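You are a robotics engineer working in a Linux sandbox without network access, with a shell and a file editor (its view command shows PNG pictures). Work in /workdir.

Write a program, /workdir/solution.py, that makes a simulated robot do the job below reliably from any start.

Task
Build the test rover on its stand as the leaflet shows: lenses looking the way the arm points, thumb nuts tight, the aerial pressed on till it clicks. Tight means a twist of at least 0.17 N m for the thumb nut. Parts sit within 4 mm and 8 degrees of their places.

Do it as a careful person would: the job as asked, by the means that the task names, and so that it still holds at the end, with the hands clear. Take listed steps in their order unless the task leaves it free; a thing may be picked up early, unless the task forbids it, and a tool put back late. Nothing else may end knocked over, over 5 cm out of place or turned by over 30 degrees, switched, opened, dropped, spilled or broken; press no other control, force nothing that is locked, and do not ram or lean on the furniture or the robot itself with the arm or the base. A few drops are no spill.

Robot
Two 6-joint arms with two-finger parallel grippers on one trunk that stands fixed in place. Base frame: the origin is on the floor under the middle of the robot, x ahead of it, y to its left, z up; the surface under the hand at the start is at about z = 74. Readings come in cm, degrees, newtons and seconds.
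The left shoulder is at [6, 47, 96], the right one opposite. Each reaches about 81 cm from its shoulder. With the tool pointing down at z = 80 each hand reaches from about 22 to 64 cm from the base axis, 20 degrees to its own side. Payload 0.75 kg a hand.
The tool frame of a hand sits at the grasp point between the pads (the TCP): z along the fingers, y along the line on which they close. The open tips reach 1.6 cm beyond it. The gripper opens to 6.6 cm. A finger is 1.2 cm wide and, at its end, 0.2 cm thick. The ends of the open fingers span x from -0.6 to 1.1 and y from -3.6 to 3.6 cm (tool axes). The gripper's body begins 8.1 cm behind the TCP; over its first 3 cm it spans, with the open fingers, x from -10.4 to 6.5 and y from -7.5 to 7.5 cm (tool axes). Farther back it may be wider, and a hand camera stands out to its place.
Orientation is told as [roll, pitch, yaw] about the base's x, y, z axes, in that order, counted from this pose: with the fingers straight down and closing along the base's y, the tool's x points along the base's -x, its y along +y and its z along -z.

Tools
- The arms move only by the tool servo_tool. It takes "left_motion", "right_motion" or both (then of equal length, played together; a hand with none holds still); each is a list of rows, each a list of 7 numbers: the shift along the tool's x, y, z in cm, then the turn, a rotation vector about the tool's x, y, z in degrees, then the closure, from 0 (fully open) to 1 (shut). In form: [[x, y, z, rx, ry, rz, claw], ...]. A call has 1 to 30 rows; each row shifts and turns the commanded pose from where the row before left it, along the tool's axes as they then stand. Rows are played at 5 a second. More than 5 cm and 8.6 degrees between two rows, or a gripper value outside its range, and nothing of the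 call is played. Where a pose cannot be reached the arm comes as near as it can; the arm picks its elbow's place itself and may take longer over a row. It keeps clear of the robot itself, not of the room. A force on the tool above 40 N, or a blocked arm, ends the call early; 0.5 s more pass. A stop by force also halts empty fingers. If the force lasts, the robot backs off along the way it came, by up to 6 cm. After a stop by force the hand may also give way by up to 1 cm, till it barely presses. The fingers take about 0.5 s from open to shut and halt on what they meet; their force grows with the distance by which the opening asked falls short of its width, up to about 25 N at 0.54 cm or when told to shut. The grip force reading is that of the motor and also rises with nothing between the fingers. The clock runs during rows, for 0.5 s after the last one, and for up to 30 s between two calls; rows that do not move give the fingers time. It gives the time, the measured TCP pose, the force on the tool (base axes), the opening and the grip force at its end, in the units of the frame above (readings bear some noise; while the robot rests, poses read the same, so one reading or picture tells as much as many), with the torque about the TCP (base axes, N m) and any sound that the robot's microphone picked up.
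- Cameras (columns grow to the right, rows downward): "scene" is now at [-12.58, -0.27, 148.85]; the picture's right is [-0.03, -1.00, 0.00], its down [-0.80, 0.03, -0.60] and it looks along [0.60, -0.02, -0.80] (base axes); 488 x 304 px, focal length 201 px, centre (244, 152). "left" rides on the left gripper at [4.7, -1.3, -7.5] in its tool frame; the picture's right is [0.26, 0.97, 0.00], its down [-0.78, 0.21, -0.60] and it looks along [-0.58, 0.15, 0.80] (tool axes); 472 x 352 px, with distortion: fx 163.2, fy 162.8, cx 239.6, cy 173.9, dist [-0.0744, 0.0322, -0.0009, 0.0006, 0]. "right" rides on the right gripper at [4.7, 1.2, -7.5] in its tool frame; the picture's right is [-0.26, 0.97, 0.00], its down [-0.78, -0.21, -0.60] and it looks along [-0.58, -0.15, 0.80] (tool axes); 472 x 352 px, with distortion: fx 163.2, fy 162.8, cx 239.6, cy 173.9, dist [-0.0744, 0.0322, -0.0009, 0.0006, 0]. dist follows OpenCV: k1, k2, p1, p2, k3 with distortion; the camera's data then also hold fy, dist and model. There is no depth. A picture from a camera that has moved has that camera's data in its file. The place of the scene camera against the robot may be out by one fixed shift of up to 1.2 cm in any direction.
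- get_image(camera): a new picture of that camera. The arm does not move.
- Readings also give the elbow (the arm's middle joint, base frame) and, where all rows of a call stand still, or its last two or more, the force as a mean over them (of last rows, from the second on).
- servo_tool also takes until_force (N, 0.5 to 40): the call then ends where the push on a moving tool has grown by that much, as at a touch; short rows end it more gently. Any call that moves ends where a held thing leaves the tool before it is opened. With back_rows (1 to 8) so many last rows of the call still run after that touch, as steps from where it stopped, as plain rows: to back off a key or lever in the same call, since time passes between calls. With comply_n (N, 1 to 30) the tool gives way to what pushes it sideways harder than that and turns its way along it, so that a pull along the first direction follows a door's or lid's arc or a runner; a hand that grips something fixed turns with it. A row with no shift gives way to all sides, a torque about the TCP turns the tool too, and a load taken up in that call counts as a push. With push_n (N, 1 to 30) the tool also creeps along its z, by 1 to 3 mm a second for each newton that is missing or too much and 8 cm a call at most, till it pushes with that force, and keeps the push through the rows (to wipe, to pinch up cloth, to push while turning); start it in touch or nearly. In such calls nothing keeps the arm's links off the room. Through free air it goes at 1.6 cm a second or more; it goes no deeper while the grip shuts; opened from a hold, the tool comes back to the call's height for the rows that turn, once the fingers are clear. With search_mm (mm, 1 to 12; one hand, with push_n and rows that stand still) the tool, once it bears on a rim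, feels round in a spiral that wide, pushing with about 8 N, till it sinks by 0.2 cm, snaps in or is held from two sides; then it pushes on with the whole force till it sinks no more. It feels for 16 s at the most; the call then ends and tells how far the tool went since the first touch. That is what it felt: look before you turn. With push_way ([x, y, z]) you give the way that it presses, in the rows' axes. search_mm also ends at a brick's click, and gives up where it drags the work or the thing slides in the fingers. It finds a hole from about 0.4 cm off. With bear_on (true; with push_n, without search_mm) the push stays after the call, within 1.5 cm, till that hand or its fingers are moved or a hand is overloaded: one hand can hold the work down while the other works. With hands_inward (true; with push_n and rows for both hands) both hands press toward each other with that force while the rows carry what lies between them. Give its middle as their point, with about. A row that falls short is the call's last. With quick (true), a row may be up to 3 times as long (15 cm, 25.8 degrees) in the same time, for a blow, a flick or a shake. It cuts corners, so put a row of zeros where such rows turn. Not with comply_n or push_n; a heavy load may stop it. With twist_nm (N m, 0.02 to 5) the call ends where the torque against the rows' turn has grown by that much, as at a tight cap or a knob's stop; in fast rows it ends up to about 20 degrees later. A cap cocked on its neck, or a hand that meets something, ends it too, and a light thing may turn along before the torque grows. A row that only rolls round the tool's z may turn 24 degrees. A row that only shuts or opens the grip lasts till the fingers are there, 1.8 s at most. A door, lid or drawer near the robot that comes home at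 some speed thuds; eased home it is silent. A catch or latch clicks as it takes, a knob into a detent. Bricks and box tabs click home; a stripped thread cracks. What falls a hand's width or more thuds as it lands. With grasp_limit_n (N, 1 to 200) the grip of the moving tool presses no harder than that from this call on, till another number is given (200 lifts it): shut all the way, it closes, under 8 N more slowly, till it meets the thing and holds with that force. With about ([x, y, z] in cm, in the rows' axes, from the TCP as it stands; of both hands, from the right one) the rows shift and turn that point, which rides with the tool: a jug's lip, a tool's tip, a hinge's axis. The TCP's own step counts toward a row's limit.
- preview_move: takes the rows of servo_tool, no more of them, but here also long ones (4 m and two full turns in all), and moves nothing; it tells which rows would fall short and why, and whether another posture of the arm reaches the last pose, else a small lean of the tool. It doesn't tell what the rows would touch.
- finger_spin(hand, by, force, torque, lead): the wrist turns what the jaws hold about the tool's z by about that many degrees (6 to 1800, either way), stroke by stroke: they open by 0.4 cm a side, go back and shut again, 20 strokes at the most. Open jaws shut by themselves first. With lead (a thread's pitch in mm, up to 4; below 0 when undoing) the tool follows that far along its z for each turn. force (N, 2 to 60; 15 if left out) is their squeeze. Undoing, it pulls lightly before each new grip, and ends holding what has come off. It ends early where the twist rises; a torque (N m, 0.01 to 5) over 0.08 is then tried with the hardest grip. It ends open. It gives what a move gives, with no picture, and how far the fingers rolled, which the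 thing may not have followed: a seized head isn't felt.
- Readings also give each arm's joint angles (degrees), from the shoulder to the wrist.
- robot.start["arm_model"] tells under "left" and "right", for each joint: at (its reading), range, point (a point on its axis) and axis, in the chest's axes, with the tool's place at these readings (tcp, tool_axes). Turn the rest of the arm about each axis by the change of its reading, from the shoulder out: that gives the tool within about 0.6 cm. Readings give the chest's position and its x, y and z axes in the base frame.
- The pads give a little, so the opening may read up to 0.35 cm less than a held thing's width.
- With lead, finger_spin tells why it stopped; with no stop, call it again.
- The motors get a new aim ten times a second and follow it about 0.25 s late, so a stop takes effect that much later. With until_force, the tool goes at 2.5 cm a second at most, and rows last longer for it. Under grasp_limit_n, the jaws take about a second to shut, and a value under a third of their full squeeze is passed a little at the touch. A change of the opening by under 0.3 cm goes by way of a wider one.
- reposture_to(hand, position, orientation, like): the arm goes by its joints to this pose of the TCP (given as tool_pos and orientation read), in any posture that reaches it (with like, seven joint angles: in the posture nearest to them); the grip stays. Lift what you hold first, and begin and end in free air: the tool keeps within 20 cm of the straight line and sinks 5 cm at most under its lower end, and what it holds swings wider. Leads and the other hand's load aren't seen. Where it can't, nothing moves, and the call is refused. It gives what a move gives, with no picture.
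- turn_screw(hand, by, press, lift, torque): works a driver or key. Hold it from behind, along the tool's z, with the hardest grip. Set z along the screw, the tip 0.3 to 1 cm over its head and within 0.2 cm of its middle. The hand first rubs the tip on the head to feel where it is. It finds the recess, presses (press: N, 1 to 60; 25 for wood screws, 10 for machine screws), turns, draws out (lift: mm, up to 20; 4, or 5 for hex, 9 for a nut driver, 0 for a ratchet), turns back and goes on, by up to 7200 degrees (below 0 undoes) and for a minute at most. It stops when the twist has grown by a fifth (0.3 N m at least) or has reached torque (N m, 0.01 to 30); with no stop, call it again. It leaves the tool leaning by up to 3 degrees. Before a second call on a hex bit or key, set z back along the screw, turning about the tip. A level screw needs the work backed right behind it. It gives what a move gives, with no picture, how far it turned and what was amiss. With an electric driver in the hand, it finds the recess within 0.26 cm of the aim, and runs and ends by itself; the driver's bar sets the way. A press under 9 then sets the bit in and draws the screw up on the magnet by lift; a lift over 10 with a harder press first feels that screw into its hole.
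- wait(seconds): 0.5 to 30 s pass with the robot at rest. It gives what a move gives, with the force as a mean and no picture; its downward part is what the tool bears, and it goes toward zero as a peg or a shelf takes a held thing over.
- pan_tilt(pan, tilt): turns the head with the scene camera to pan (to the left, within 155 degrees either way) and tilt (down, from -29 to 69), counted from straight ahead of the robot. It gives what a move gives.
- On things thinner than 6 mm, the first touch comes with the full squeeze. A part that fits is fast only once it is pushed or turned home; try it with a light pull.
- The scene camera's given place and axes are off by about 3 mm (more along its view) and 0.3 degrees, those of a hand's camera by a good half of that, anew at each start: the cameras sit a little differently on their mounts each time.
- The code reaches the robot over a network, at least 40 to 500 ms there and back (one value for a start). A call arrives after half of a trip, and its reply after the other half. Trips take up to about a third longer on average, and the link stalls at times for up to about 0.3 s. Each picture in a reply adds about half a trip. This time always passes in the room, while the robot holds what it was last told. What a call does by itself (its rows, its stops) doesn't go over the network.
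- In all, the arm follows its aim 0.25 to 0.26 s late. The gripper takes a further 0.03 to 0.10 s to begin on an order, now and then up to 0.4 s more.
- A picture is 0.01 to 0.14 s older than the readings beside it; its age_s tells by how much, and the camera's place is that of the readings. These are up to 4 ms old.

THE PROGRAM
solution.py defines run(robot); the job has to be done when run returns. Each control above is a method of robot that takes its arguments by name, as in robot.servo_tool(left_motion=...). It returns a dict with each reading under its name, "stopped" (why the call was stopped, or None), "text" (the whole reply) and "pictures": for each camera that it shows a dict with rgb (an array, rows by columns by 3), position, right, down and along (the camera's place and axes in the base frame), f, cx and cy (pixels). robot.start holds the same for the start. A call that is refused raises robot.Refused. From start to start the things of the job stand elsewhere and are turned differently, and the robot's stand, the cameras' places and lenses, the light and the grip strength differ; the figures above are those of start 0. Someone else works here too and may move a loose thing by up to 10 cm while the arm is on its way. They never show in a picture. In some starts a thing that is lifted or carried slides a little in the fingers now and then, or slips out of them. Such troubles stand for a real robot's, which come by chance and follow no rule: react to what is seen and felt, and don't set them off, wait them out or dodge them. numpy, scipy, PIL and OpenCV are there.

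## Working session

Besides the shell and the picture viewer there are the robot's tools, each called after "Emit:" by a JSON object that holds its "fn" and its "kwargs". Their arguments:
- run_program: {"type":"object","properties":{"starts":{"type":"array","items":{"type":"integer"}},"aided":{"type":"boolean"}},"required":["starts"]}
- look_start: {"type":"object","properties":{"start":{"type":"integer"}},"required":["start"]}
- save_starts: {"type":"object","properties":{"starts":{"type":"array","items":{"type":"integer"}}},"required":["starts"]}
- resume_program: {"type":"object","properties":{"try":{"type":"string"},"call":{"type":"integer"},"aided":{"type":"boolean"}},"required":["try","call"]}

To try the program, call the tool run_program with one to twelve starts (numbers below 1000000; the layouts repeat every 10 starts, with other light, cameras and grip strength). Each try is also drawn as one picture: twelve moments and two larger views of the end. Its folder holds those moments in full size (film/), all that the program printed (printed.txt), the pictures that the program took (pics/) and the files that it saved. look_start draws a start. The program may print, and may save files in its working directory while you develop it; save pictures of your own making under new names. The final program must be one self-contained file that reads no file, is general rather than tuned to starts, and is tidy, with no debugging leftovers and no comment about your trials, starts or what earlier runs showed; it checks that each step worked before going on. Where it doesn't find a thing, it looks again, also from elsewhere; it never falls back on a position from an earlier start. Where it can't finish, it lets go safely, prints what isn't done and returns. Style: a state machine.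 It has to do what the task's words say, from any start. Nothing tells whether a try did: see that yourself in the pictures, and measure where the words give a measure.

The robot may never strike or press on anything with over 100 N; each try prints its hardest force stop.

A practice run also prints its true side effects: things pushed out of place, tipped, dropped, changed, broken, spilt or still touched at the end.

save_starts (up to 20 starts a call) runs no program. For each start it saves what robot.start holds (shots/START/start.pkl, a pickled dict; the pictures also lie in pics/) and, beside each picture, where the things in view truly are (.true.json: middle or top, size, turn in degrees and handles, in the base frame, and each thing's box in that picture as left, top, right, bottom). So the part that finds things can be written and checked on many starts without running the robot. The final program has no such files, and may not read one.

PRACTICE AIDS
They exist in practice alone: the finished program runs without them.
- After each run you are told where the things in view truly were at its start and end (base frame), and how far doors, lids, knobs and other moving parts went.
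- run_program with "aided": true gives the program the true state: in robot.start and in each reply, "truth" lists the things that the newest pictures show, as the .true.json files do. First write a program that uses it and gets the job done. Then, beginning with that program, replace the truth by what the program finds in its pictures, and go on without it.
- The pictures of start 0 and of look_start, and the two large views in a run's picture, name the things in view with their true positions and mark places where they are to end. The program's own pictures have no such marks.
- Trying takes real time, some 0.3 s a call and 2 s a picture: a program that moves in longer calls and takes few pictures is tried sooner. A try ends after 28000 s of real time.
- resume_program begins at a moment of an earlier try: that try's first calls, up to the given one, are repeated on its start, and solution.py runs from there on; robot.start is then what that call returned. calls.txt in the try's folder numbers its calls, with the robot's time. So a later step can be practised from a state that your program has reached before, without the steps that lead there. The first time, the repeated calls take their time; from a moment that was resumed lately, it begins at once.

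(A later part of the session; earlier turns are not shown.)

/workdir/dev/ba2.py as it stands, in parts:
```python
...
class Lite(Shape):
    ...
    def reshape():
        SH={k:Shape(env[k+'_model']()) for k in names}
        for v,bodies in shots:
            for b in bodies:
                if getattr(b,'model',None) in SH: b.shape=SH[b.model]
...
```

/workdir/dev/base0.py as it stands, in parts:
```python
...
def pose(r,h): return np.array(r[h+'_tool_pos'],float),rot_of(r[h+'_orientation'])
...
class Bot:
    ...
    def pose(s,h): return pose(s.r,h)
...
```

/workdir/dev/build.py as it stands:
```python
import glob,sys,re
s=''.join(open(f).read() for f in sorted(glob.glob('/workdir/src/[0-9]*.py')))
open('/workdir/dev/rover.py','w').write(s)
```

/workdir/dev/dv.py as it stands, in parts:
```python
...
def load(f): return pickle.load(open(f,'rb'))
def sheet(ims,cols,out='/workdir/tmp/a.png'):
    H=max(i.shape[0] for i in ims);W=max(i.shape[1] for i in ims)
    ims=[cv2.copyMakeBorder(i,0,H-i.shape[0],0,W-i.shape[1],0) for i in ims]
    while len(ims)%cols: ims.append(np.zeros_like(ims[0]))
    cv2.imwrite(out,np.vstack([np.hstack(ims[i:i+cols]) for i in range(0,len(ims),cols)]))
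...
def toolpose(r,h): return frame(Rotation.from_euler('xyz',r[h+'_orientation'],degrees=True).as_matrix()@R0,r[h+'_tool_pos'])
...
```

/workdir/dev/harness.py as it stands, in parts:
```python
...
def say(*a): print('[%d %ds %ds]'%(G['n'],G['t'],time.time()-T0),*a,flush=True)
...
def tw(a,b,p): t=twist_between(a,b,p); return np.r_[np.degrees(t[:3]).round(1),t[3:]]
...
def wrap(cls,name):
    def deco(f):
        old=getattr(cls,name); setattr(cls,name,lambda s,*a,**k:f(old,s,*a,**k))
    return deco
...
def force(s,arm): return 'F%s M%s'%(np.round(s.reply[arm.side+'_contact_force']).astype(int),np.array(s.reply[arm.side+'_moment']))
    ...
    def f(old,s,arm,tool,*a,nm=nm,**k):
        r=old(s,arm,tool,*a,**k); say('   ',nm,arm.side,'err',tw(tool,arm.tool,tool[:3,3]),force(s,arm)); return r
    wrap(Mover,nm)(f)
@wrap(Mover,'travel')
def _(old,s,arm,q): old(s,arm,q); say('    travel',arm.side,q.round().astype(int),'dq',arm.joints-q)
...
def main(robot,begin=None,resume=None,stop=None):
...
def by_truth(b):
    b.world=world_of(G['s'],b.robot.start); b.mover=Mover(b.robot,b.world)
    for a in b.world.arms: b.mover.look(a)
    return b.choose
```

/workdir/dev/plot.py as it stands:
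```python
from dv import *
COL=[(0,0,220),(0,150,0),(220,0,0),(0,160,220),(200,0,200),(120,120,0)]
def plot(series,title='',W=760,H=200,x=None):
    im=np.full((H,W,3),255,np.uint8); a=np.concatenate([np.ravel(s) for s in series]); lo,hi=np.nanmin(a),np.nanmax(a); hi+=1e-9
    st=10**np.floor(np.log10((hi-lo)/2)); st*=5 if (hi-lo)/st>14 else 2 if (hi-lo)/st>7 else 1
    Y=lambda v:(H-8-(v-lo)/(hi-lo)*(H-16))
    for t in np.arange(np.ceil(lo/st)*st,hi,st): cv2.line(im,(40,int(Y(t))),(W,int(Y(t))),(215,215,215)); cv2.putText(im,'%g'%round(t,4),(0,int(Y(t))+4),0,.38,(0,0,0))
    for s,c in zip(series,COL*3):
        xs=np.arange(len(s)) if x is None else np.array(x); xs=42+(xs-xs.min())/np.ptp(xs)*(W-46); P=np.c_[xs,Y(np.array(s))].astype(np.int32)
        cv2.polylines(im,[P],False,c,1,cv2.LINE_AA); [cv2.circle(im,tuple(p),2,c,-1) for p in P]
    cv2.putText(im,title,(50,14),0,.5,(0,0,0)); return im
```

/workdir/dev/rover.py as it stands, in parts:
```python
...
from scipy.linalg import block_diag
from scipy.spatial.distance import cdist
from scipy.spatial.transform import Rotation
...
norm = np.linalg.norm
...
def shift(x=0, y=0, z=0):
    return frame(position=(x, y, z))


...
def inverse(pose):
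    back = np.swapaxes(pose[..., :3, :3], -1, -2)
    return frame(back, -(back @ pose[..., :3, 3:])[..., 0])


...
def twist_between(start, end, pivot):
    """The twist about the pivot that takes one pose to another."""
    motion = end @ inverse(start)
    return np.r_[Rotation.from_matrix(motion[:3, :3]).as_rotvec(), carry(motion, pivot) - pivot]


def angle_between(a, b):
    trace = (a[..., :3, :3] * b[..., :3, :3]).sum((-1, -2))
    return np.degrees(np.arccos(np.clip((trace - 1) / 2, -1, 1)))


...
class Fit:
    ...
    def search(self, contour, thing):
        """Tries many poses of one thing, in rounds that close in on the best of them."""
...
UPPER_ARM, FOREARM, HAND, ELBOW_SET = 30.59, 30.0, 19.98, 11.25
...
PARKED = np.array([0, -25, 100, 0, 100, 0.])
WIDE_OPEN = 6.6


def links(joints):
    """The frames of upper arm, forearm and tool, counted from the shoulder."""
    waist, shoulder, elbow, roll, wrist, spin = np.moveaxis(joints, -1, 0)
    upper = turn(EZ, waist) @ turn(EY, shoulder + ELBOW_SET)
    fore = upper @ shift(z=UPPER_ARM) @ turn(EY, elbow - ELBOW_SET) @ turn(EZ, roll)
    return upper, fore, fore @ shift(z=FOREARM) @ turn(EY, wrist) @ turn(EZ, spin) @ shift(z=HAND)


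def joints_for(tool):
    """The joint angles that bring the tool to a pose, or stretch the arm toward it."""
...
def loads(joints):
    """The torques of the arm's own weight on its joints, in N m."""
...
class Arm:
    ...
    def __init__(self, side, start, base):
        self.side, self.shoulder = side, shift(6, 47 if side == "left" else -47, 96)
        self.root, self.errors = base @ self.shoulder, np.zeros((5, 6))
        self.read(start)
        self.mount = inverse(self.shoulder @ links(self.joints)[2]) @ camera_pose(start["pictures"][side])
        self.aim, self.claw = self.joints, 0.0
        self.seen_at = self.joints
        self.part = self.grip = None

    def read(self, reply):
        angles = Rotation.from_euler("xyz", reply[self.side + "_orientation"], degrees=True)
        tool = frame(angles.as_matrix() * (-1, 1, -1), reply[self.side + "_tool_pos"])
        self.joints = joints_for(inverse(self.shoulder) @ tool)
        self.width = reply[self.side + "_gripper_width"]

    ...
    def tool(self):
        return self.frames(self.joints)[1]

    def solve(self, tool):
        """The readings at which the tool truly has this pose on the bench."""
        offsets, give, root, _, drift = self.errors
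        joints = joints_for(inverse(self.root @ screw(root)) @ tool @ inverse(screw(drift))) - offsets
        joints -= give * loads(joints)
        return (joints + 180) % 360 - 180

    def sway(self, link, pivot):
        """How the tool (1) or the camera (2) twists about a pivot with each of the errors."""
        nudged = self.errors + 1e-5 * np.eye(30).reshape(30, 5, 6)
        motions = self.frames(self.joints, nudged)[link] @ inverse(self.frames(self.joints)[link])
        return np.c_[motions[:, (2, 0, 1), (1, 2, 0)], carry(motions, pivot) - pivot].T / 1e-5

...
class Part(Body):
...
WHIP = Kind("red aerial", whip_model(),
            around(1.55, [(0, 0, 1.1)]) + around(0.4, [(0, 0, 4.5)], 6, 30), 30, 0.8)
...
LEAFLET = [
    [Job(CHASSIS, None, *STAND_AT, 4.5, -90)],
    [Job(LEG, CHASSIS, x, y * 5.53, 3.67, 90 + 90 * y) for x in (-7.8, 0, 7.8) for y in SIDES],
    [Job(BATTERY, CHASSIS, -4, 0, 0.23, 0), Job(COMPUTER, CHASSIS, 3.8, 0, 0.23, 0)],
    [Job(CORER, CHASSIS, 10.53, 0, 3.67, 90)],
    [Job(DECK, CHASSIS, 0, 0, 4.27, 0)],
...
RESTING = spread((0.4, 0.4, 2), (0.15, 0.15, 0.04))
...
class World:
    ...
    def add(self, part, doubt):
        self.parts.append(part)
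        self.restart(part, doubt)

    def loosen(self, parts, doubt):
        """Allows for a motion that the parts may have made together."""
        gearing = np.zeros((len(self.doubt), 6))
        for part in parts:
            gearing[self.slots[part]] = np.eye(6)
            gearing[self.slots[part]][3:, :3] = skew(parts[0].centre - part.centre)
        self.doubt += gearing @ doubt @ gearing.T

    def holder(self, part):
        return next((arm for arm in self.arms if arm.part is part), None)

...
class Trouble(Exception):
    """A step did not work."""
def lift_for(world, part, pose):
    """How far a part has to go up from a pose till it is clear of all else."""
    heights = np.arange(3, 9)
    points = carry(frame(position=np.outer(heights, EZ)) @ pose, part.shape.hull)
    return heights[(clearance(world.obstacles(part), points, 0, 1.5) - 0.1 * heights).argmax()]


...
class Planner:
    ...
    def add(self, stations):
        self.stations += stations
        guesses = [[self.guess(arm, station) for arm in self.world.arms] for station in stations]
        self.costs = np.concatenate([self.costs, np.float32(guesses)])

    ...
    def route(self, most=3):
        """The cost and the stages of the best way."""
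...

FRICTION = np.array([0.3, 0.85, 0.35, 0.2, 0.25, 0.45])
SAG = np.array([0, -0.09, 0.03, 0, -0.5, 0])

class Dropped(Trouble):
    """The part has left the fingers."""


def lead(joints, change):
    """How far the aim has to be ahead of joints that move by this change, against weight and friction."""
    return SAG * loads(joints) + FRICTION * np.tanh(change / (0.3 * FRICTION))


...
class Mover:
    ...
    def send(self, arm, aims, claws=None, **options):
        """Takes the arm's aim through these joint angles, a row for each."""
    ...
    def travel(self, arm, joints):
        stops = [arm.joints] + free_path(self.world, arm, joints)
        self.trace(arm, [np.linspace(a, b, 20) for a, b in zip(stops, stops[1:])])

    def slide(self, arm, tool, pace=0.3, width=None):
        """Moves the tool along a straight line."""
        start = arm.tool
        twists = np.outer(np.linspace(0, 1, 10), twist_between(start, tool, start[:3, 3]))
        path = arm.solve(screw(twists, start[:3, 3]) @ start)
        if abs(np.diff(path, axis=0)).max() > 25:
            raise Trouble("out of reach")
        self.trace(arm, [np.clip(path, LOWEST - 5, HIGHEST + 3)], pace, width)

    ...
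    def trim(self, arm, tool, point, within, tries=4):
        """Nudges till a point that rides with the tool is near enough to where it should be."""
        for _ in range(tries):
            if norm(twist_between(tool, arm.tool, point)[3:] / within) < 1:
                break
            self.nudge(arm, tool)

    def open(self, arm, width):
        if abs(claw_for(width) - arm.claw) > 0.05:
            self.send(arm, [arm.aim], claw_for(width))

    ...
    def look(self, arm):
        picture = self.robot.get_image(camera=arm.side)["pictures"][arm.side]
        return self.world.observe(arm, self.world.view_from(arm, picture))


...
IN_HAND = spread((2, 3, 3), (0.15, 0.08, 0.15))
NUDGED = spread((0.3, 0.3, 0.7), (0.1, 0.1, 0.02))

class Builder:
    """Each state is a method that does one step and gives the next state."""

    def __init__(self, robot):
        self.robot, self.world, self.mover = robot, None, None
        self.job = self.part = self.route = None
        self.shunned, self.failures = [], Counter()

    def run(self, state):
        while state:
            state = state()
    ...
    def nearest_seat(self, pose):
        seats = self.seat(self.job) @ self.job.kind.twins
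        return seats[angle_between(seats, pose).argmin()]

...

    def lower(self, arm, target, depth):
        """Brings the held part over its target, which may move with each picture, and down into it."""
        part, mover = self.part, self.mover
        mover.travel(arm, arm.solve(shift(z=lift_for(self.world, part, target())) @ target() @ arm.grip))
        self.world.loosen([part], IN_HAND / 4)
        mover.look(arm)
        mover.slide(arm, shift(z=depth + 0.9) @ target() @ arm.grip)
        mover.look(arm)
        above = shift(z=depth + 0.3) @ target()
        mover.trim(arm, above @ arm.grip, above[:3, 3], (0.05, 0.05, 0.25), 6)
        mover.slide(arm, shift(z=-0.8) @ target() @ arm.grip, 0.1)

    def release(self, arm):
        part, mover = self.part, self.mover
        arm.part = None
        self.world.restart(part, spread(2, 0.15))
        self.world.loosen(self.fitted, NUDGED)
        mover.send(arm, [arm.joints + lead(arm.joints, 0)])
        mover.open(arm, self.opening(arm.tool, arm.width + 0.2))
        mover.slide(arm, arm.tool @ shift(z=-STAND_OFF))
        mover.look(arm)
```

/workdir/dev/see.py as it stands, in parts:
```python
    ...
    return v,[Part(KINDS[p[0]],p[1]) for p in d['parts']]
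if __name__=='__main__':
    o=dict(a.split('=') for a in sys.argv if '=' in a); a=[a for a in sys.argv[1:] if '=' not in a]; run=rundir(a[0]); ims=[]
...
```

View /workdir/tmp/a.png

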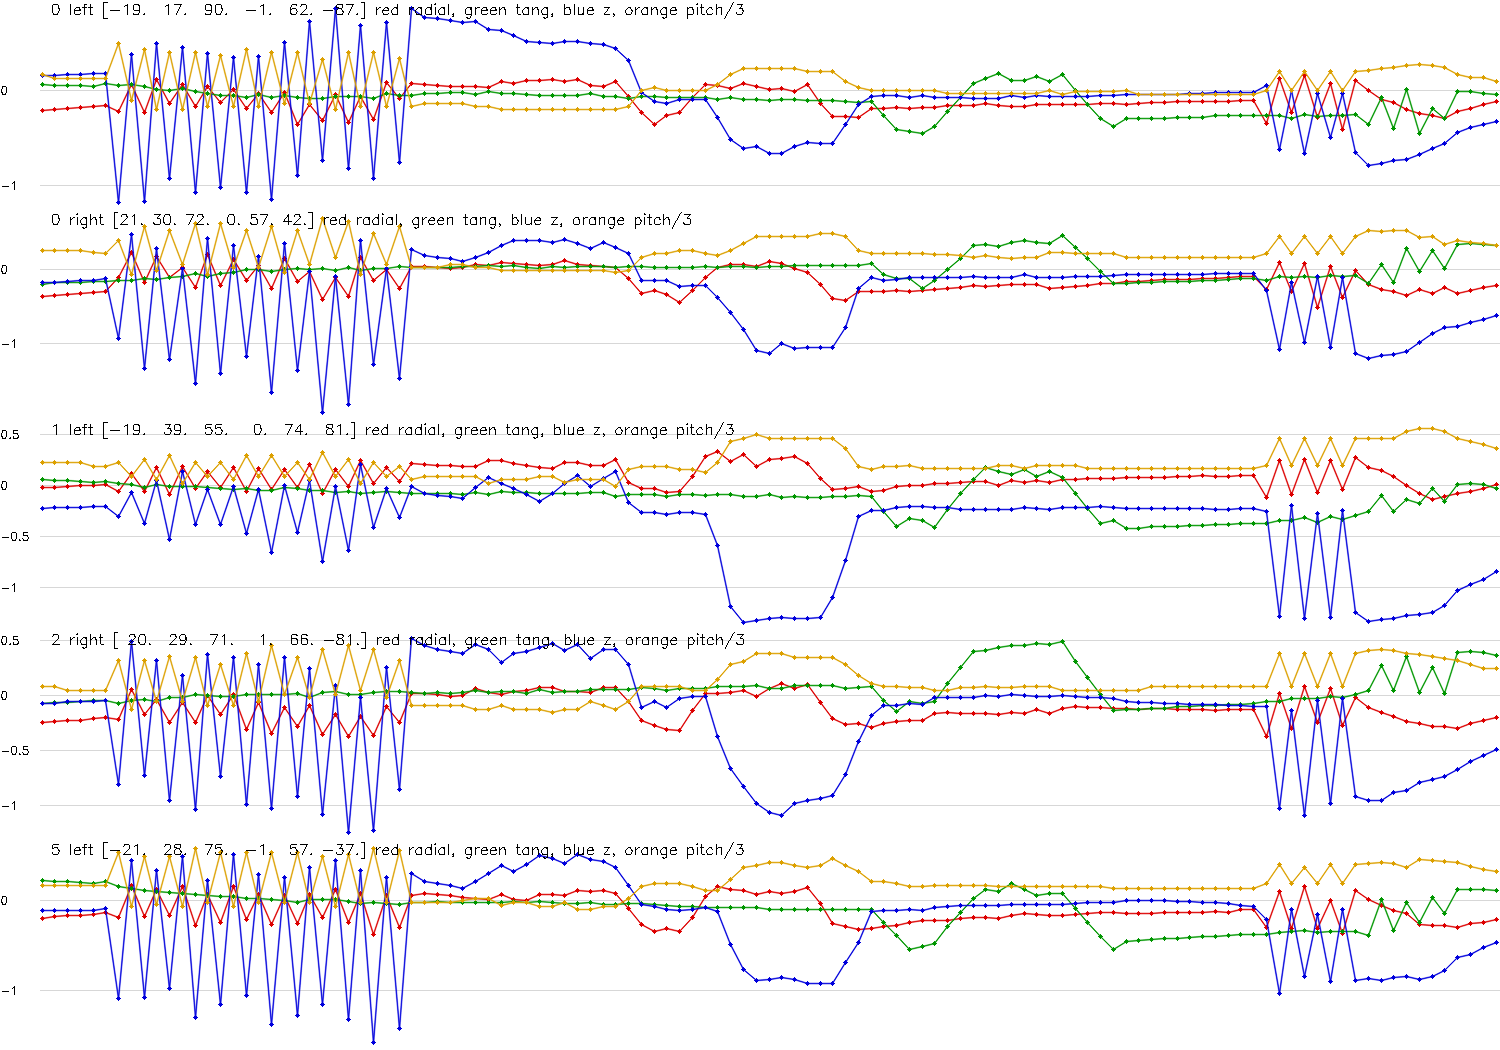

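```bash
cd /workdir; cat > /tmp/t.py <<'E'
import sys; sys.path.insert(0,'/workdir/dev')
from plot import *
ims=[]
for s,h in((0,'right'),(1,'left'),(5,'left')):
    L=load(f'/workdir/runs/014_start{s}/log.pkl'); Si=inverse(shift(6,47 if h=='left' else -47,96))
    A=np.array([joints_for(l[2][h]) for l in L]); Q=np.array([joints_for(Si@toolpose(l[3],h)) for l in L]); E=A-Q
    ims.append(plot([E[:,1],E[:,2],E[:,4]],f'{s} {h} a-q red shoulder, green elbow, blue wrist',W=1500,H=190))
    D=np.clip(np.diff(Q,axis=0,prepend=Q[:1]),-.6,.6)
    ims.append(plot([D[:,1],D[:,2],D[:,4]],f'dq',W=1500,H=130))
sheet(ims,1)
E
python3 /tmp/t.py
```

```text
(no output)
```

View /workdir/tmp/a.png

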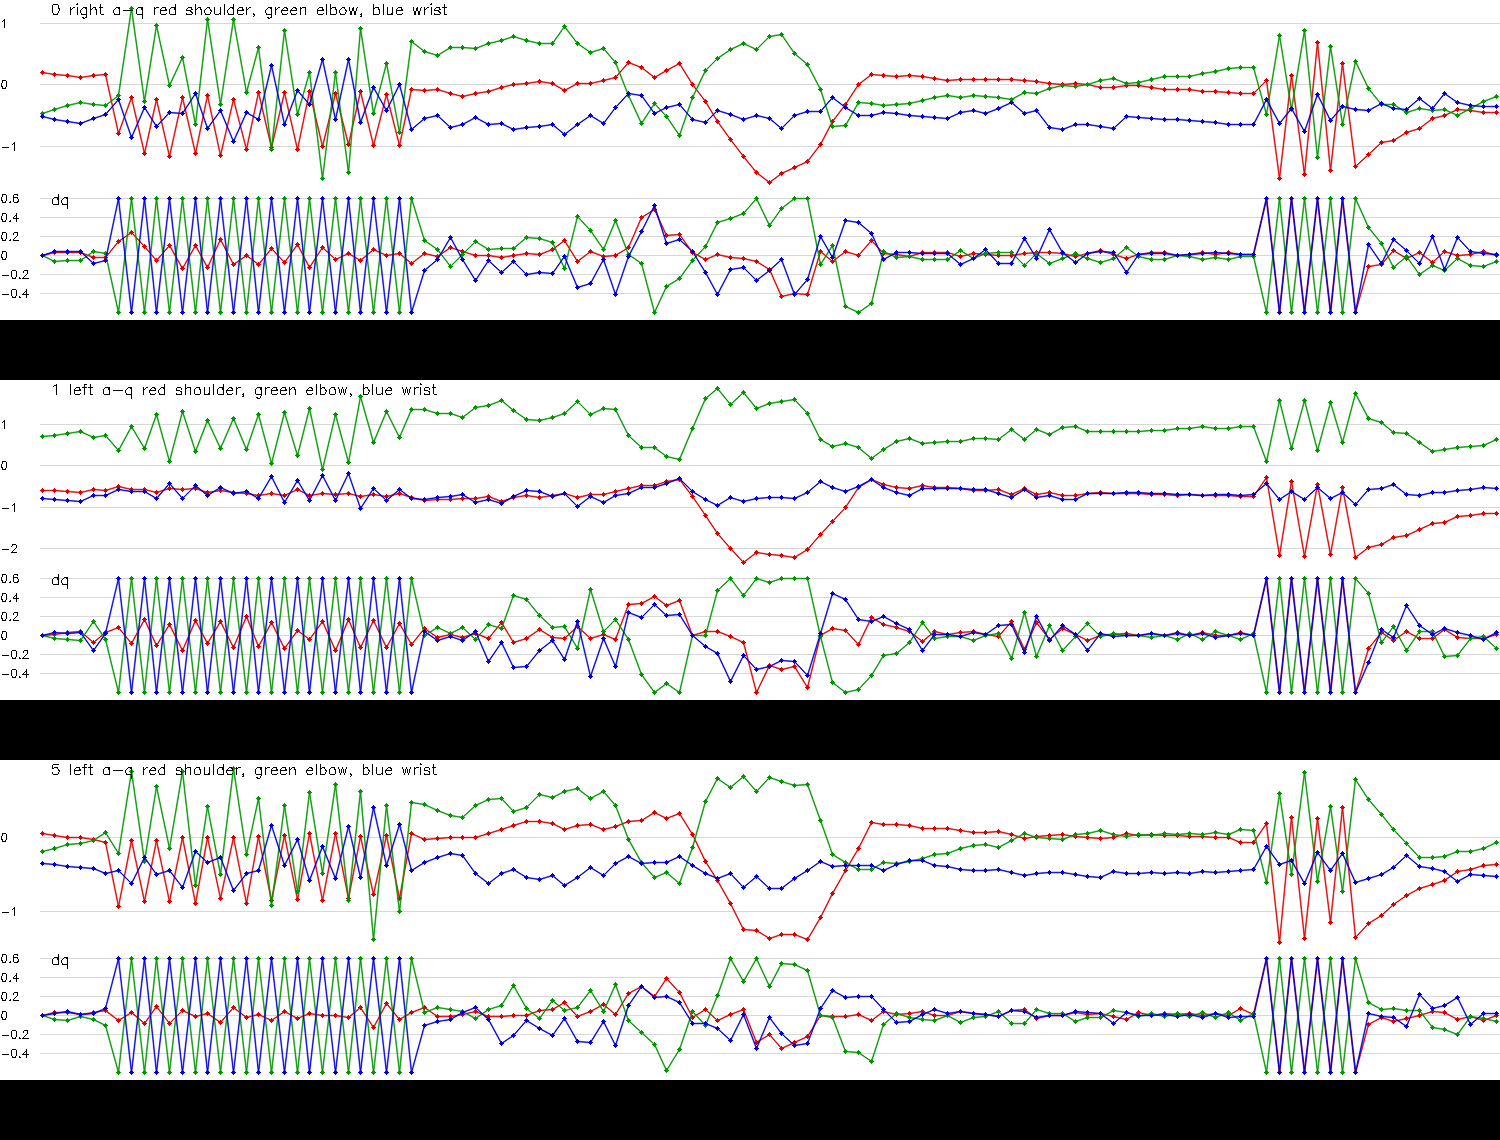

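```bash
cd /workdir; cat > dev/ed.py <<'E'
import glob,re
def path(k): return glob.glob(f'/workdir/src/{k}*.py')[0] if str(k)[0].isdigit() else f'/workdir/dev/{k}.py'
def rep(k,a,b):
    f=path(k); s=open(f).read(); assert s.count(a)==1,(k,s.count(a),a); open(f,'w').write(s.replace(a,b))
def span(s,name):
    lo=0
    for nm in name.split('.'):
        m=re.compile(r'^( *)(def|class) '+nm+r'\b',re.M).search(s,lo); assert m,name; lo=m.start()
    ind=len(m.group(1)); e=re.compile(r'\n\s*\n(?= {0,%d}\S)|\n(?= {0,%d}\S)|\n*\Z'%(ind,ind)).search(s,m.end())
    return lo,e.start()
def fn(k,name,new):
    f=path(k); s=open(f).read(); a,b=span(s,name); new=new.strip('\n')
    open(f,'w').write(s[:a]+new+s[b:] if new else s[:a].rstrip('\n')+s[b:])
def after(k,name,new):
    f=path(k); s=open(f).read(); a,b=span(s,name); open(f,'w').write(s[:b]+('\n\n' if s[a]==' ' else '\n\n\n')+new.strip('\n')+s[b:])
if __name__=='__main__':
    import sys
    for n in sys.argv[1:]:
        for f in sorted(glob.glob('/workdir/src/*.py')):
            s=open(f).read()
            try: a,b=span(s,n); print(s[a:b])
            except AssertionError: pass
E
cd dev; python3 - <<'E'
from ed import *
rep(10,"from scipy.spatial.distance","from scipy.optimize import nnls\nfrom scipy.spatial.distance")
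rep(50,"self.aim, self.claw = self.joints, 0.0","self.aim, self.claw, self.bias = self.joints, 0.0, np.zeros(6)")
rep(50,"WIDE_OPEN = 6.6\n","""WIDE_OPEN = 6.6
# A joint stays this far behind its aim for friction, and by so much for each N m of weight.
FRICTION = np.array([0.25, 0.65, 0.5, 0.15, 0.15, 0.35])
SAG = np.array([0, -0.08, 0.03, 0, -0.5, 0])
""")
after(50,'Arm.solve','''
    def aim_for(self, joints, change):
        """The aim that brings joints, which move by this change, to these angles."""
        return joints + SAG * loads(joints) + self.bias + FRICTION * np.tanh(change / (0.3 * FRICTION))

    @property
    def lean(self):
        """How far the aim is from the middle of the band in which friction holds the joints."""
        return self.aim - self.aim_for(self.joints, 0)

    def learn_bias(self, change):
        """Takes note of where a motion through free air has left the joints."""
        moved = abs(change) > 0.3 * FRICTION
        self.bias += self.lean - np.where(moved, FRICTION * np.sign(change), np.clip(self.lean, -FRICTION, FRICTION))
''')
s=open(path(75)).read(); a=s.index('FRICTION ='); b=s.index('class Dropped'); open(path(75),'w').write(s[:a]+s[b:])
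fn(75,'lead','')
fn(75,'Mover.trace','''
    def trace(self, arm, paths, pace=1.0, free=True):
        """Follows paths of joint angles one after the other, easing into and out of each."""
        joints = [arm.joints[None]]
        for path in paths:
            poses = links(path)[2]
            lengths = np.r_[0, np.maximum(norm(np.diff(poses[:, :3, 3], axis=0), axis=1) / 4,
                                          angle_between(poses[1:], poses[:-1]) / 8).cumsum()] / pace
            speeds = np.ones(int(lengths[-1]) + 2)
            speeds[[0, -1]] = 0.4
            marks = speeds.cumsum() * lengths[-1] / speeds.sum()
            joints.append(np.transpose([np.interp(marks, lengths, column) for column in path.T]))
        joints = np.vstack(joints)
        changes = joints[1:] - joints[np.maximum(np.arange(len(joints) - 1) - 1, 0)]
        changes[-1] = joints[-1] - paths[-1][len(paths[-1]) // 2]
        self.send(arm, arm.aim_for(joints[1:], changes))
        if free:
            arm.learn_bias(changes[-1])
''')
rep(75,"def slide(self, arm, tool, pace=0.3, width=None):","def slide(self, arm, tool, pace=0.3, free=True):")
rep(75,"pace, width)","pace, free)")
fn(75,'Mover.nudge','''
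    def nudge(self, arm, tool, point, within):
        """Corrects a small error, sparing those joints that would have to turn back."""
        weights = 1 / np.r_[np.radians((1.2, 1.2, 1)), within * np.ones(3)]
        gearing = weights[:, None] * arm.sway(1, point)[:, :6]
        slack = np.maximum(np.r_[FRICTION - arm.lean, FRICTION + arm.lean], 0)
        matrix = np.vstack([np.hstack([gearing, -gearing]), np.diag(0.3 + slack * np.tile((12, 3, 3, 2, 2, 0.3), 2))])
        forth, back = nnls(matrix, np.r_[weights * twist_between(arm.tool, tool, point), 0 * slack])[0].reshape(2, 6)
        before = arm.joints
        self.send(arm, [arm.aim_for(before + forth - back, forth - back)])
        arm.learn_bias(np.where((arm.joints - before) * (forth - back) > 0, arm.joints - before, 0))
''')
rep(75,"self.nudge(arm, tool)","self.nudge(arm, tool, point, within)")
after(75,'Mover.trim','''
    def wiggle(self, arm, radius, turns=3):
        """Lets the wrist lead the tool round in a spiral, out and back in."""
        angles = np.arange(1, 6 * turns + 1) * np.pi / 3
        sizes = np.degrees(radius / HAND) * np.sin(angles / turns / 2) ** 2
        swing = np.zeros((len(angles), 6))
        swing[:, 3] = sizes * np.cos(angles) / max(np.sin(np.radians(arm.joints[4])), 0.4)
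        swing[:, 4] = sizes * np.sin(angles)
        swing[:, 5] = 2 * sizes * np.sin(1.5 * angles)
        self.send(arm, arm.aim + swing)
''')
fn(80,'Builder.lower','''
    def lower(self, arm, target, depth):
        """Brings the held part over its target, which may move with each picture, and down into it."""
        part, mover = self.part, self.mover

        def tool_at(height):
            return shift(z=height) @ target() @ arm.grip

        def height():
            return (part.pose - target())[2, 3]

        mover.travel(arm, arm.solve(tool_at(max(lift_for(self.world, part, target()), depth + 2))))
        for _ in range(3):
            self.world.loosen([part], IN_HAND / 4)
            mover.look(arm)
            mover.slide(arm, tool_at(depth + 1.1))
            mover.look(arm)
            mover.nudge(arm, tool_at(depth + 0.7), target()[:3, 3], FINE)
            mover.trim(arm, tool_at(depth + 0.35), target()[:3, 3], FINE, 6)
            mover.slide(arm, tool_at(depth - 0.7), 0.1, free=False)
            if depth and height() > depth - 0.3:
                mover.wiggle(arm, 0.3)
            mover.slide(arm, tool_at(-0.8), 0.15, free=False)
            if height() > 0.2:
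                mover.wiggle(arm, 0.45, 4)
            self.world.loosen([part], IN_HAND / 4)
            self.world.loosen(self.fitted, NUDGED)
            mover.look(arm)
            if height() < 0.25:
                return
            mover.slide(arm, tool_at(depth + 2))
        raise Trouble("it does not go in")
''')
rep(80,"mover.send(arm, [arm.joints + lead(arm.joints, 0)])","mover.send(arm, [arm.aim_for(arm.joints, 0)])")
rep(80,"\n\nclass Builder","FINE = np.array([0.04, 0.04, 0.25])\n\n\nclass Builder")
rep('harness',"say('   ',nm,arm.side,'err',tw(tool,arm.tool,tool[:3,3]),force(s,arm))","say('   ',nm,arm.side[0],'err',tw(tool,arm.tool,a[0] if nm=='nudge' else tool[:3,3]),force(s,arm),seat_err())")
rep('harness',"@wrap(Mover,'travel')","""def seat_err():
    b=G['builder']
    if not b.part or not b.job: return ''
    e=tw(b.nearest_seat(b.part.pose),b.part.pose,b.part.pose[:3,3]); return 'seat%s'%e if norm(e[3:5])<2 else ''
@wrap(Mover,'wiggle')
def _(old,s,arm,*a): old(s,arm,*a); say('    wiggle',a,force(s,arm),seat_err())
@wrap(Mover,'travel')""")
E
cd ..; python3 dev/build.py; cat > solution.py <<'E'
import sys; sys.path.insert(0,'/workdir/dev')
from harness import *
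def test(b):
    by_truth(b); LEAFLET.pop(5); w=b.world; w.add(Part(WHIP,shift(-16.97,-8,.6)),RESTING)
    for _ in range(12):
        try: b.run(b.choose); break
        except Trouble as t:
            say('TROUBLE',t); a=w.holder(b.part)
            if a: b.release(a)
            elif b.route: a=b.route[0].arm; b.mover.open(a,4); b.mover.slide(a,a.tool@shift(z=-6))
            w.parts.remove(b.part)
            for st in LEAFLET:
                if b.job in st: st.remove(b.job)
    return lambda:None
def run(robot): main(robot,test)
E
```

```text
(no output)
```

Emit:
{"fn": "run_program", "kwargs": {"starts": [1,2], "aided": true}}

```text
start 1: the program ran to its end; ended at 337 s after 223 calls; force stops 2, the hardest at 41 N; side effects: rover computer is still touched; rover chassis is still touched; picture: runs/015_start1/film.png
truly, at the start (base frame, cm): rover chassis middle [42.0, 35.0, 78.1], turned -90.0 degrees; wheel leg middle [56.8, 43.7, 80.4], turned -90.0 degrees; wheel leg middle [56.8, 35.7, 80.4], turned -90.0 degrees; wheel leg middle [58.4, 19.6, 79.8], turned -154.0 degrees; wheel leg middle [63.2, 43.7, 80.4], turned 90.0 degrees; wheel leg middle [63.2, 35.7, 80.4], turned 90.0 degrees; wheel leg middle [63.2, 27.7, 80.4], turned 90.0 degrees; rover battery middle [34.1, -34.8, 76.5], turned 20.0 degrees; rover computer middle [38.5, -25.3, 76.5], turned -90.0 degrees; rover deck middle [60.5, -30.3, 76.3], turned -90.0 degrees; solar wing middle [47.3, -20.8, 76.7], turned -90.0 degrees; solar wing middle [47.3, -35.3, 76.7], turned -90.0 degrees; camera mast middle [39.0, 19.7, 80.8], turned -90.0 degrees; camera head middle [45.6, 17.0, 76.7], turned -88.0 degrees; dish aerial middle [43.7, -1.5, 77.3], turned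 -88.0 degrees; coring arm middle [32.4, 15.9, 75.0], turned 61.0 degrees
truly, at the end (base frame, cm): rover chassis middle [55.4, 2.5, 82.6], turned -91.0 degrees; wheel leg middle [47.5, -4.6, 80.5], turned -91.0 degrees; wheel leg middle [44.3, 11.6, 77.9], turned -104.0 degrees; wheel leg middle [64.7, 21.6, 77.4], turned 11.0 degrees; wheel leg middle [63.3, 3.1, 80.5], turned 89.0 degrees; wheel leg middle [63.2, -4.7, 80.5], turned 89.0 degrees; wheel leg middle [63.2, 27.7, 80.4], turned 90.0 degrees; rover battery middle [34.1, -34.8, 76.5], turned 20.0 degrees; rover computer middle [57.2, -1.6, 85.3], turned -89.0 degrees; rover deck middle [60.5, -30.3, 76.3], turned -90.0 degrees; solar wing middle [47.3, -20.8, 76.7], turned -90.0 degrees; solar wing middle [47.3, -35.3, 76.7], turned -90.0 degrees; camera mast middle [39.0, 19.7, 80.8], turned -90.0 degrees; camera head middle [45.6, 17.0, 76.7], turned -88.0 degrees; dish aerial middle [43.6, 0.0, 76.3], turned -126.0 degrees; coring arm middle [32.4, 15.9, 75.0], turned 61.0 degrees

start 2: the program ran to its end; ended at 303 s after 183 calls; force stops 1, the hardest at 40 N; side effects: none; picture: runs/015_start2/film.png
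truly, at the start (base frame, cm): rover chassis middle [40.4, 28.7, 78.1], turned -132.0 degrees; wheel leg middle [57.8, 41.3, 78.8], turned -177.0 degrees; wheel leg middle [47.7, 11.2, 79.8], turned 93.0 degrees; wheel leg middle [63.0, 9.1, 79.8], turned 167.0 degrees; wheel leg middle [63.2, 33.7, 80.4], turned 90.0 degrees; wheel leg middle [63.2, 25.7, 80.4], turned 90.0 degrees; wheel leg middle [63.2, 17.7, 80.4], turned 90.0 degrees; rover battery middle [36.6, -49.5, 76.5], turned -150.0 degrees; rover computer middle [44.0, -20.1, 76.5], turned -179.0 degrees; rover deck middle [60.5, -40.3, 76.3], turned -90.0 degrees; solar wing middle [47.3, -30.8, 76.7], turned -90.0 degrees; solar wing middle [47.3, -45.3, 76.7], turned -90.0 degrees; camera mast middle [39.0, 9.7, 80.8], turned -90.0 degrees; camera head middle [45.1, -7.4, 76.7], turned 86.0 degrees; dish aerial middle [34.8, -7.0, 77.3], turned 42.0 degrees; coring arm middle [35.7, -26.6, 75.9], turned -31.0 degrees
truly, at the end (base frame, cm): rover chassis middle [36.6, 31.5, 78.1], turned -125.0 degrees; wheel leg middle [58.0, 36.3, 76.9], turned 164.0 degrees; wheel leg middle [47.5, 19.7, 77.4], turned -95.0 degrees; wheel leg middle [55.0, 11.1, 77.4], turned -13.0 degrees; wheel leg middle [63.2, 33.7, 80.4], turned 90.0 degrees; wheel leg middle [63.2, 25.7, 80.4], turned 90.0 degrees; wheel leg middle [69.8, -13.9, 78.4], turned 0.0 degrees; rover battery middle [36.6, -49.5, 76.5], turned -150.0 degrees; rover computer middle [44.0, -20.1, 76.5], turned -179.0 degrees; rover deck middle [55.9, -7.1, 81.9], turned 0.0 degrees; solar wing middle [47.3, -30.8, 76.7], turned -90.0 degrees; solar wing middle [47.3, -45.3, 76.7], turned -90.0 degrees; camera mast middle [39.0, 9.7, 80.8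], turned -90.0 degrees; camera head middle [45.1, -7.4, 76.7], turned 87.0 degrees; dish aerial middle [34.8, -7.0, 77.3], turned 42.0 degrees; coring arm middle [35.7, -26.6, 75.9], turned -30.0 degrees
```

```bash
cd /workdir; for d in runs/015*; do echo $d; grep -E 'SEATED|TROUB|END|Trace|STOP|wiggle|Error|TEXT|HAND' $d/printed.txt | cut -c1-150; done
```

```text
runs/015_start1
[31 37s 57s]   SEATED? chassis [-0.1  -0.    0.5  -0.01  0.05  0.21]
[40 50s 68s] TROUBLE the grip missed
[65 90s 107s]     wiggle (0.3,) F[-2  2  2] M[-0.12 -0.15 -0.05] seat[-0.2  -0.3  -0.3  -0.11 -0.24  1.35]
[71 96s 116s]   SEATED? wheel leg [-0.8  -0.2  -3.4  -0.66 -0.79 -0.02]
[99 143s 163s]   SEATED? wheel leg [-1.6  -1.4  -0.3  -0.01  0.02  0.02]
[106 155s 173s] STOPPED stopped in row 6 (left hand): the held thing left the tool; the commanded pose is now the measured one
[106 155s 173s] TEXT ['stopped in row 6 (left hand): the held thing left the tool; the commanded pose is now the measured one']
[106 155s 173s] TROUBLE stopped in row 6 (left hand): the held thing left the tool; the commanded pose is now the measured one
[137 195s 221s]   SEATED? wheel leg [ 0.5   1.3   0.1   0.12 -0.11 -0.03]
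[145 208s 236s] HAND_OVER wheel leg (7.8, 5.53)
[158 233s 269s] HAND_OVER wheel leg (7.8, 5.53)
[171 260s 304s] HAND_OVER wheel leg (7.8, 5.53)
[205 308s 376s]   SEATED? wheel leg [ 1.    1.2  -0.5  -0.01 -0.06  0.13]
[207 316s 383s] TEXT ["right hand out of reach, approached as far as the arm can: row 25 (row 25: the arm would meet the robot's body; short by 0.6 cm
[222 335s 418s] STOPPED stopped in row 1 (right hand): the force on the tool passed its limit at 40 N (the readings are from after the stop); the comm
[222 335s 418s] TEXT ['stops so far: 1, the hardest at 40 N', 'stopped in row 1 (right hand): the force on the tool passed its limit at 40 N (the read
[222 335s 418s] TROUBLE stopped in row 1 (right hand): the force on the tool passed its limit at 40 N (the readings are from after the stop); the comm
[223 337s 421s] STOPPED stopped in row 4 (right hand): the force on the tool passed its limit at 41 N (the readings are from after the stop); the comm
[223 337s 421s] TEXT ['stops so far: 2, the hardest at 41 N', 'stopped in row 4 (right hand): the force on the tool passed its limit at 41 N (the read
Traceback (most recent call last):
[223 337s 421s] END cpu 18
runs/015_start2
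[14 19s 20s] TROUBLE the grip missed
[29 40s 41s] STOPPED stopped in row 9 (left hand): the held thing left the tool; the commanded pose is now the measured one
[29 40s 41s] TEXT ['heard: thud', 'stopped in row 9 (left hand): the held thing left the tool; the commanded pose is now the measured one']
[29 40s 41s] TROUBLE stopped in row 9 (left hand): the held thing left the tool; the commanded pose is now the measured one
[42 65s 59s] TROUBLE the grip missed
[52 83s 73s] TROUBLE the grip missed
[54 86s 76s] TROUBLE no way to bring it there
[54 86s 77s] TROUBLE no way to bring it there
[64 108s 95s] HAND_OVER wheel leg (7.8, -5.53)
[77 135s 121s] HAND_OVER wheel leg (7.8, -5.53)
[94 166s 148s] HAND_OVER wheel leg (7.8, -5.53)
[117 204s 195s] STOPPED stopped in row 1 (right hand): the force on the tool passed its limit at 40 N (the readings are from after the stop); the comm
[117 204s 195s] TEXT ['stops so far: 1, the hardest at 40 N', 'stopped in row 1 (right hand): the force on the tool passed its limit at 40 N (the read
[117 204s 195s] TROUBLE stopped in row 1 (right hand): the force on the tool passed its limit at 40 N (the readings are from after the stop); the comm
[118 205s 197s] TEXT ['stops so far: 1, the hardest at 40 N']
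[119 206s 199s] TEXT ['stops so far: 1, the hardest at 40 N']
[120 208s 203s] TEXT ['stops so far: 1, the hardest at 40 N']
[121 208s 204s] TROUBLE no way to bring it there
[121 208s 204s] TROUBLE no way to bring it there
[121 208s 205s] TROUBLE no way to bring it there
[122 217s 210s] TEXT ['stops so far: 1, the hardest at 40 N']
[123 220s 212s] TEXT ['stops so far: 1, the hardest at 40 N']
[125 222s 214s] TEXT ['stops so far: 1, the hardest at 40 N']
[127 223s 216s] TEXT ['stops so far: 1, the hardest at 40 N']
[128 224s 216s] TEXT ['stops so far: 1, the hardest at 40 N']
[129 226s 219s] TEXT ['stops so far: 1, the hardest at 40 N']
[130 228s 221s] TEXT ['stops so far: 1, the hardest at 40 N']
[132 232s 226s] TEXT ['stops so far: 1, the hardest at 40 N']
[134 234s 228s] TEXT ['stops so far: 1, the hardest at 40 N']
[136 235s 231s] TEXT ['stops so far: 1, the hardest at 40 N']
[137 236s 232s] TEXT ['stops so far: 1, the hardest at 40 N']
[138 237s 232s] TEXT ['stops so far: 1, the hardest at 40 N']
[139 238s 233s] TEXT ['stops so far: 1, the hardest at 40 N']
[140 239s 234s] TEXT ['stops so far: 1, the hardest at 40 N']
[141 240s 235s] TEXT ['stops so far: 1, the hardest at 40 N']
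[142 241s 236s] TEXT ['stops so far: 1, the hardest at 40 N']
[143 242s 238s] TEXT ['stops so far: 1, the hardest at 40 N']
[144 244s 241s] TEXT ['stops so far: 1, the hardest at 40 N']
[145 250s 252s] TEXT ['stops so far: 1, the hardest at 40 N']
[145 250s 252s]     wiggle (0.45, 4) F[ 1  0 10] M[-0.32 -0.08 -0.07] seat[ 1.5  -2.3   0.5   0.84  0.65  1.2 ]
[147 251s 256s] TEXT ['stops so far: 1, the hardest at 40 N']
[149 253s 258s] TEXT ['stops so far: 1, the hardest at 40 N']
[151 254s 260s] TEXT ['stops so far: 1, the hardest at 40 N']
[152 255s 262s] TEXT ['stops so far: 1, the hardest at 40 N']
[153 256s 262s] TEXT ['stops so far: 1, the hardest at 40 N']
[154 257s 264s] TEXT ['stops so far: 1, the hardest at 40 N']
[155 258s 265s] TEXT ['stops so far: 1, the hardest at 40 N']
[156 259s 266s] TEXT ['stops so far: 1, the hardest at 40 N']
[157 260s 267s] TEXT ['stops so far: 1, the hardest at 40 N']
[158 261s 269s] TEXT ['stops so far: 1, the hardest at 40 N']
[159 266s 275s] TEXT ['stops so far: 1, the hardest at 40 N']
[159 266s 275s]     wiggle (0.3,) F[-3 -4 -2] M[-0.09  0.12 -0.02] seat[ 0.   -0.3   0.1   0.11  0.1   1.62]
[160 267s 278s] TEXT ['stops so far: 1, the hardest at 40 N']
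[161 273s 291s] TEXT ['stops so far: 1, the hardest at 40 N']
[161 273s 291s]     wiggle (0.45, 4) F[ 5  5 10] M[-0.49  0.14 -0.15] seat[ 0.8  -2.1   0.7   0.76  0.42  1.23]
[163 275s 294s] TEXT ['stops so far: 1, the hardest at 40 N']
[165 276s 297s] TEXT ['stops so far: 1, the hardest at 40 N']
[167 277s 299s] TEXT ['stops so far: 1, the hardest at 40 N']
[168 278s 300s] TEXT ['stops so far: 1, the hardest at 40 N']
[169 279s 301s] TEXT ['stops so far: 1, the hardest at 40 N']
[170 280s 302s] TEXT ['stops so far: 1, the hardest at 40 N']
[171 281s 304s] TEXT ['stops so far: 1, the hardest at 40 N']
[172 282s 305s] TEXT ['stops so far: 1, the hardest at 40 N']
[173 283s 306s] TEXT ['stops so far: 1, the hardest at 40 N']
[174 284s 307s] TEXT ['stops so far: 1, the hardest at 40 N']
[175 288s 313s] TEXT ['stops so far: 1, the hardest at 40 N']
[175 288s 313s]     wiggle (0.3,) F[-1 -3 -2] M[-0.04 -0.06  0.08] seat[ 0.6  -0.6  -0.1   0.23  0.24  1.68]
[176 290s 316s] TEXT ['stops so far: 1, the hardest at 40 N']
[177 296s 330s] TEXT ['stops so far: 1, the hardest at 40 N']
[177 296s 330s]     wiggle (0.45, 4) F[3 4 9] M[-0.38  0.15 -0.19] seat[ 1.2  -2.3   0.6   0.82  0.52  1.39]
[179 298s 334s] TEXT ['stops so far: 1, the hardest at 40 N']
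[179 298s 334s] TROUBLE it does not go in
[180 299s 335s] TEXT ['stops so far: 1, the hardest at 40 N']
[181 300s 336s] TEXT ['stops so far: 1, the hardest at 40 N']
[182 302s 338s] TEXT ['stops so far: 1, the hardest at 40 N']
[183 302s 339s] TROUBLE no way to bring it there
[183 302s 339s] END cpu 16
```

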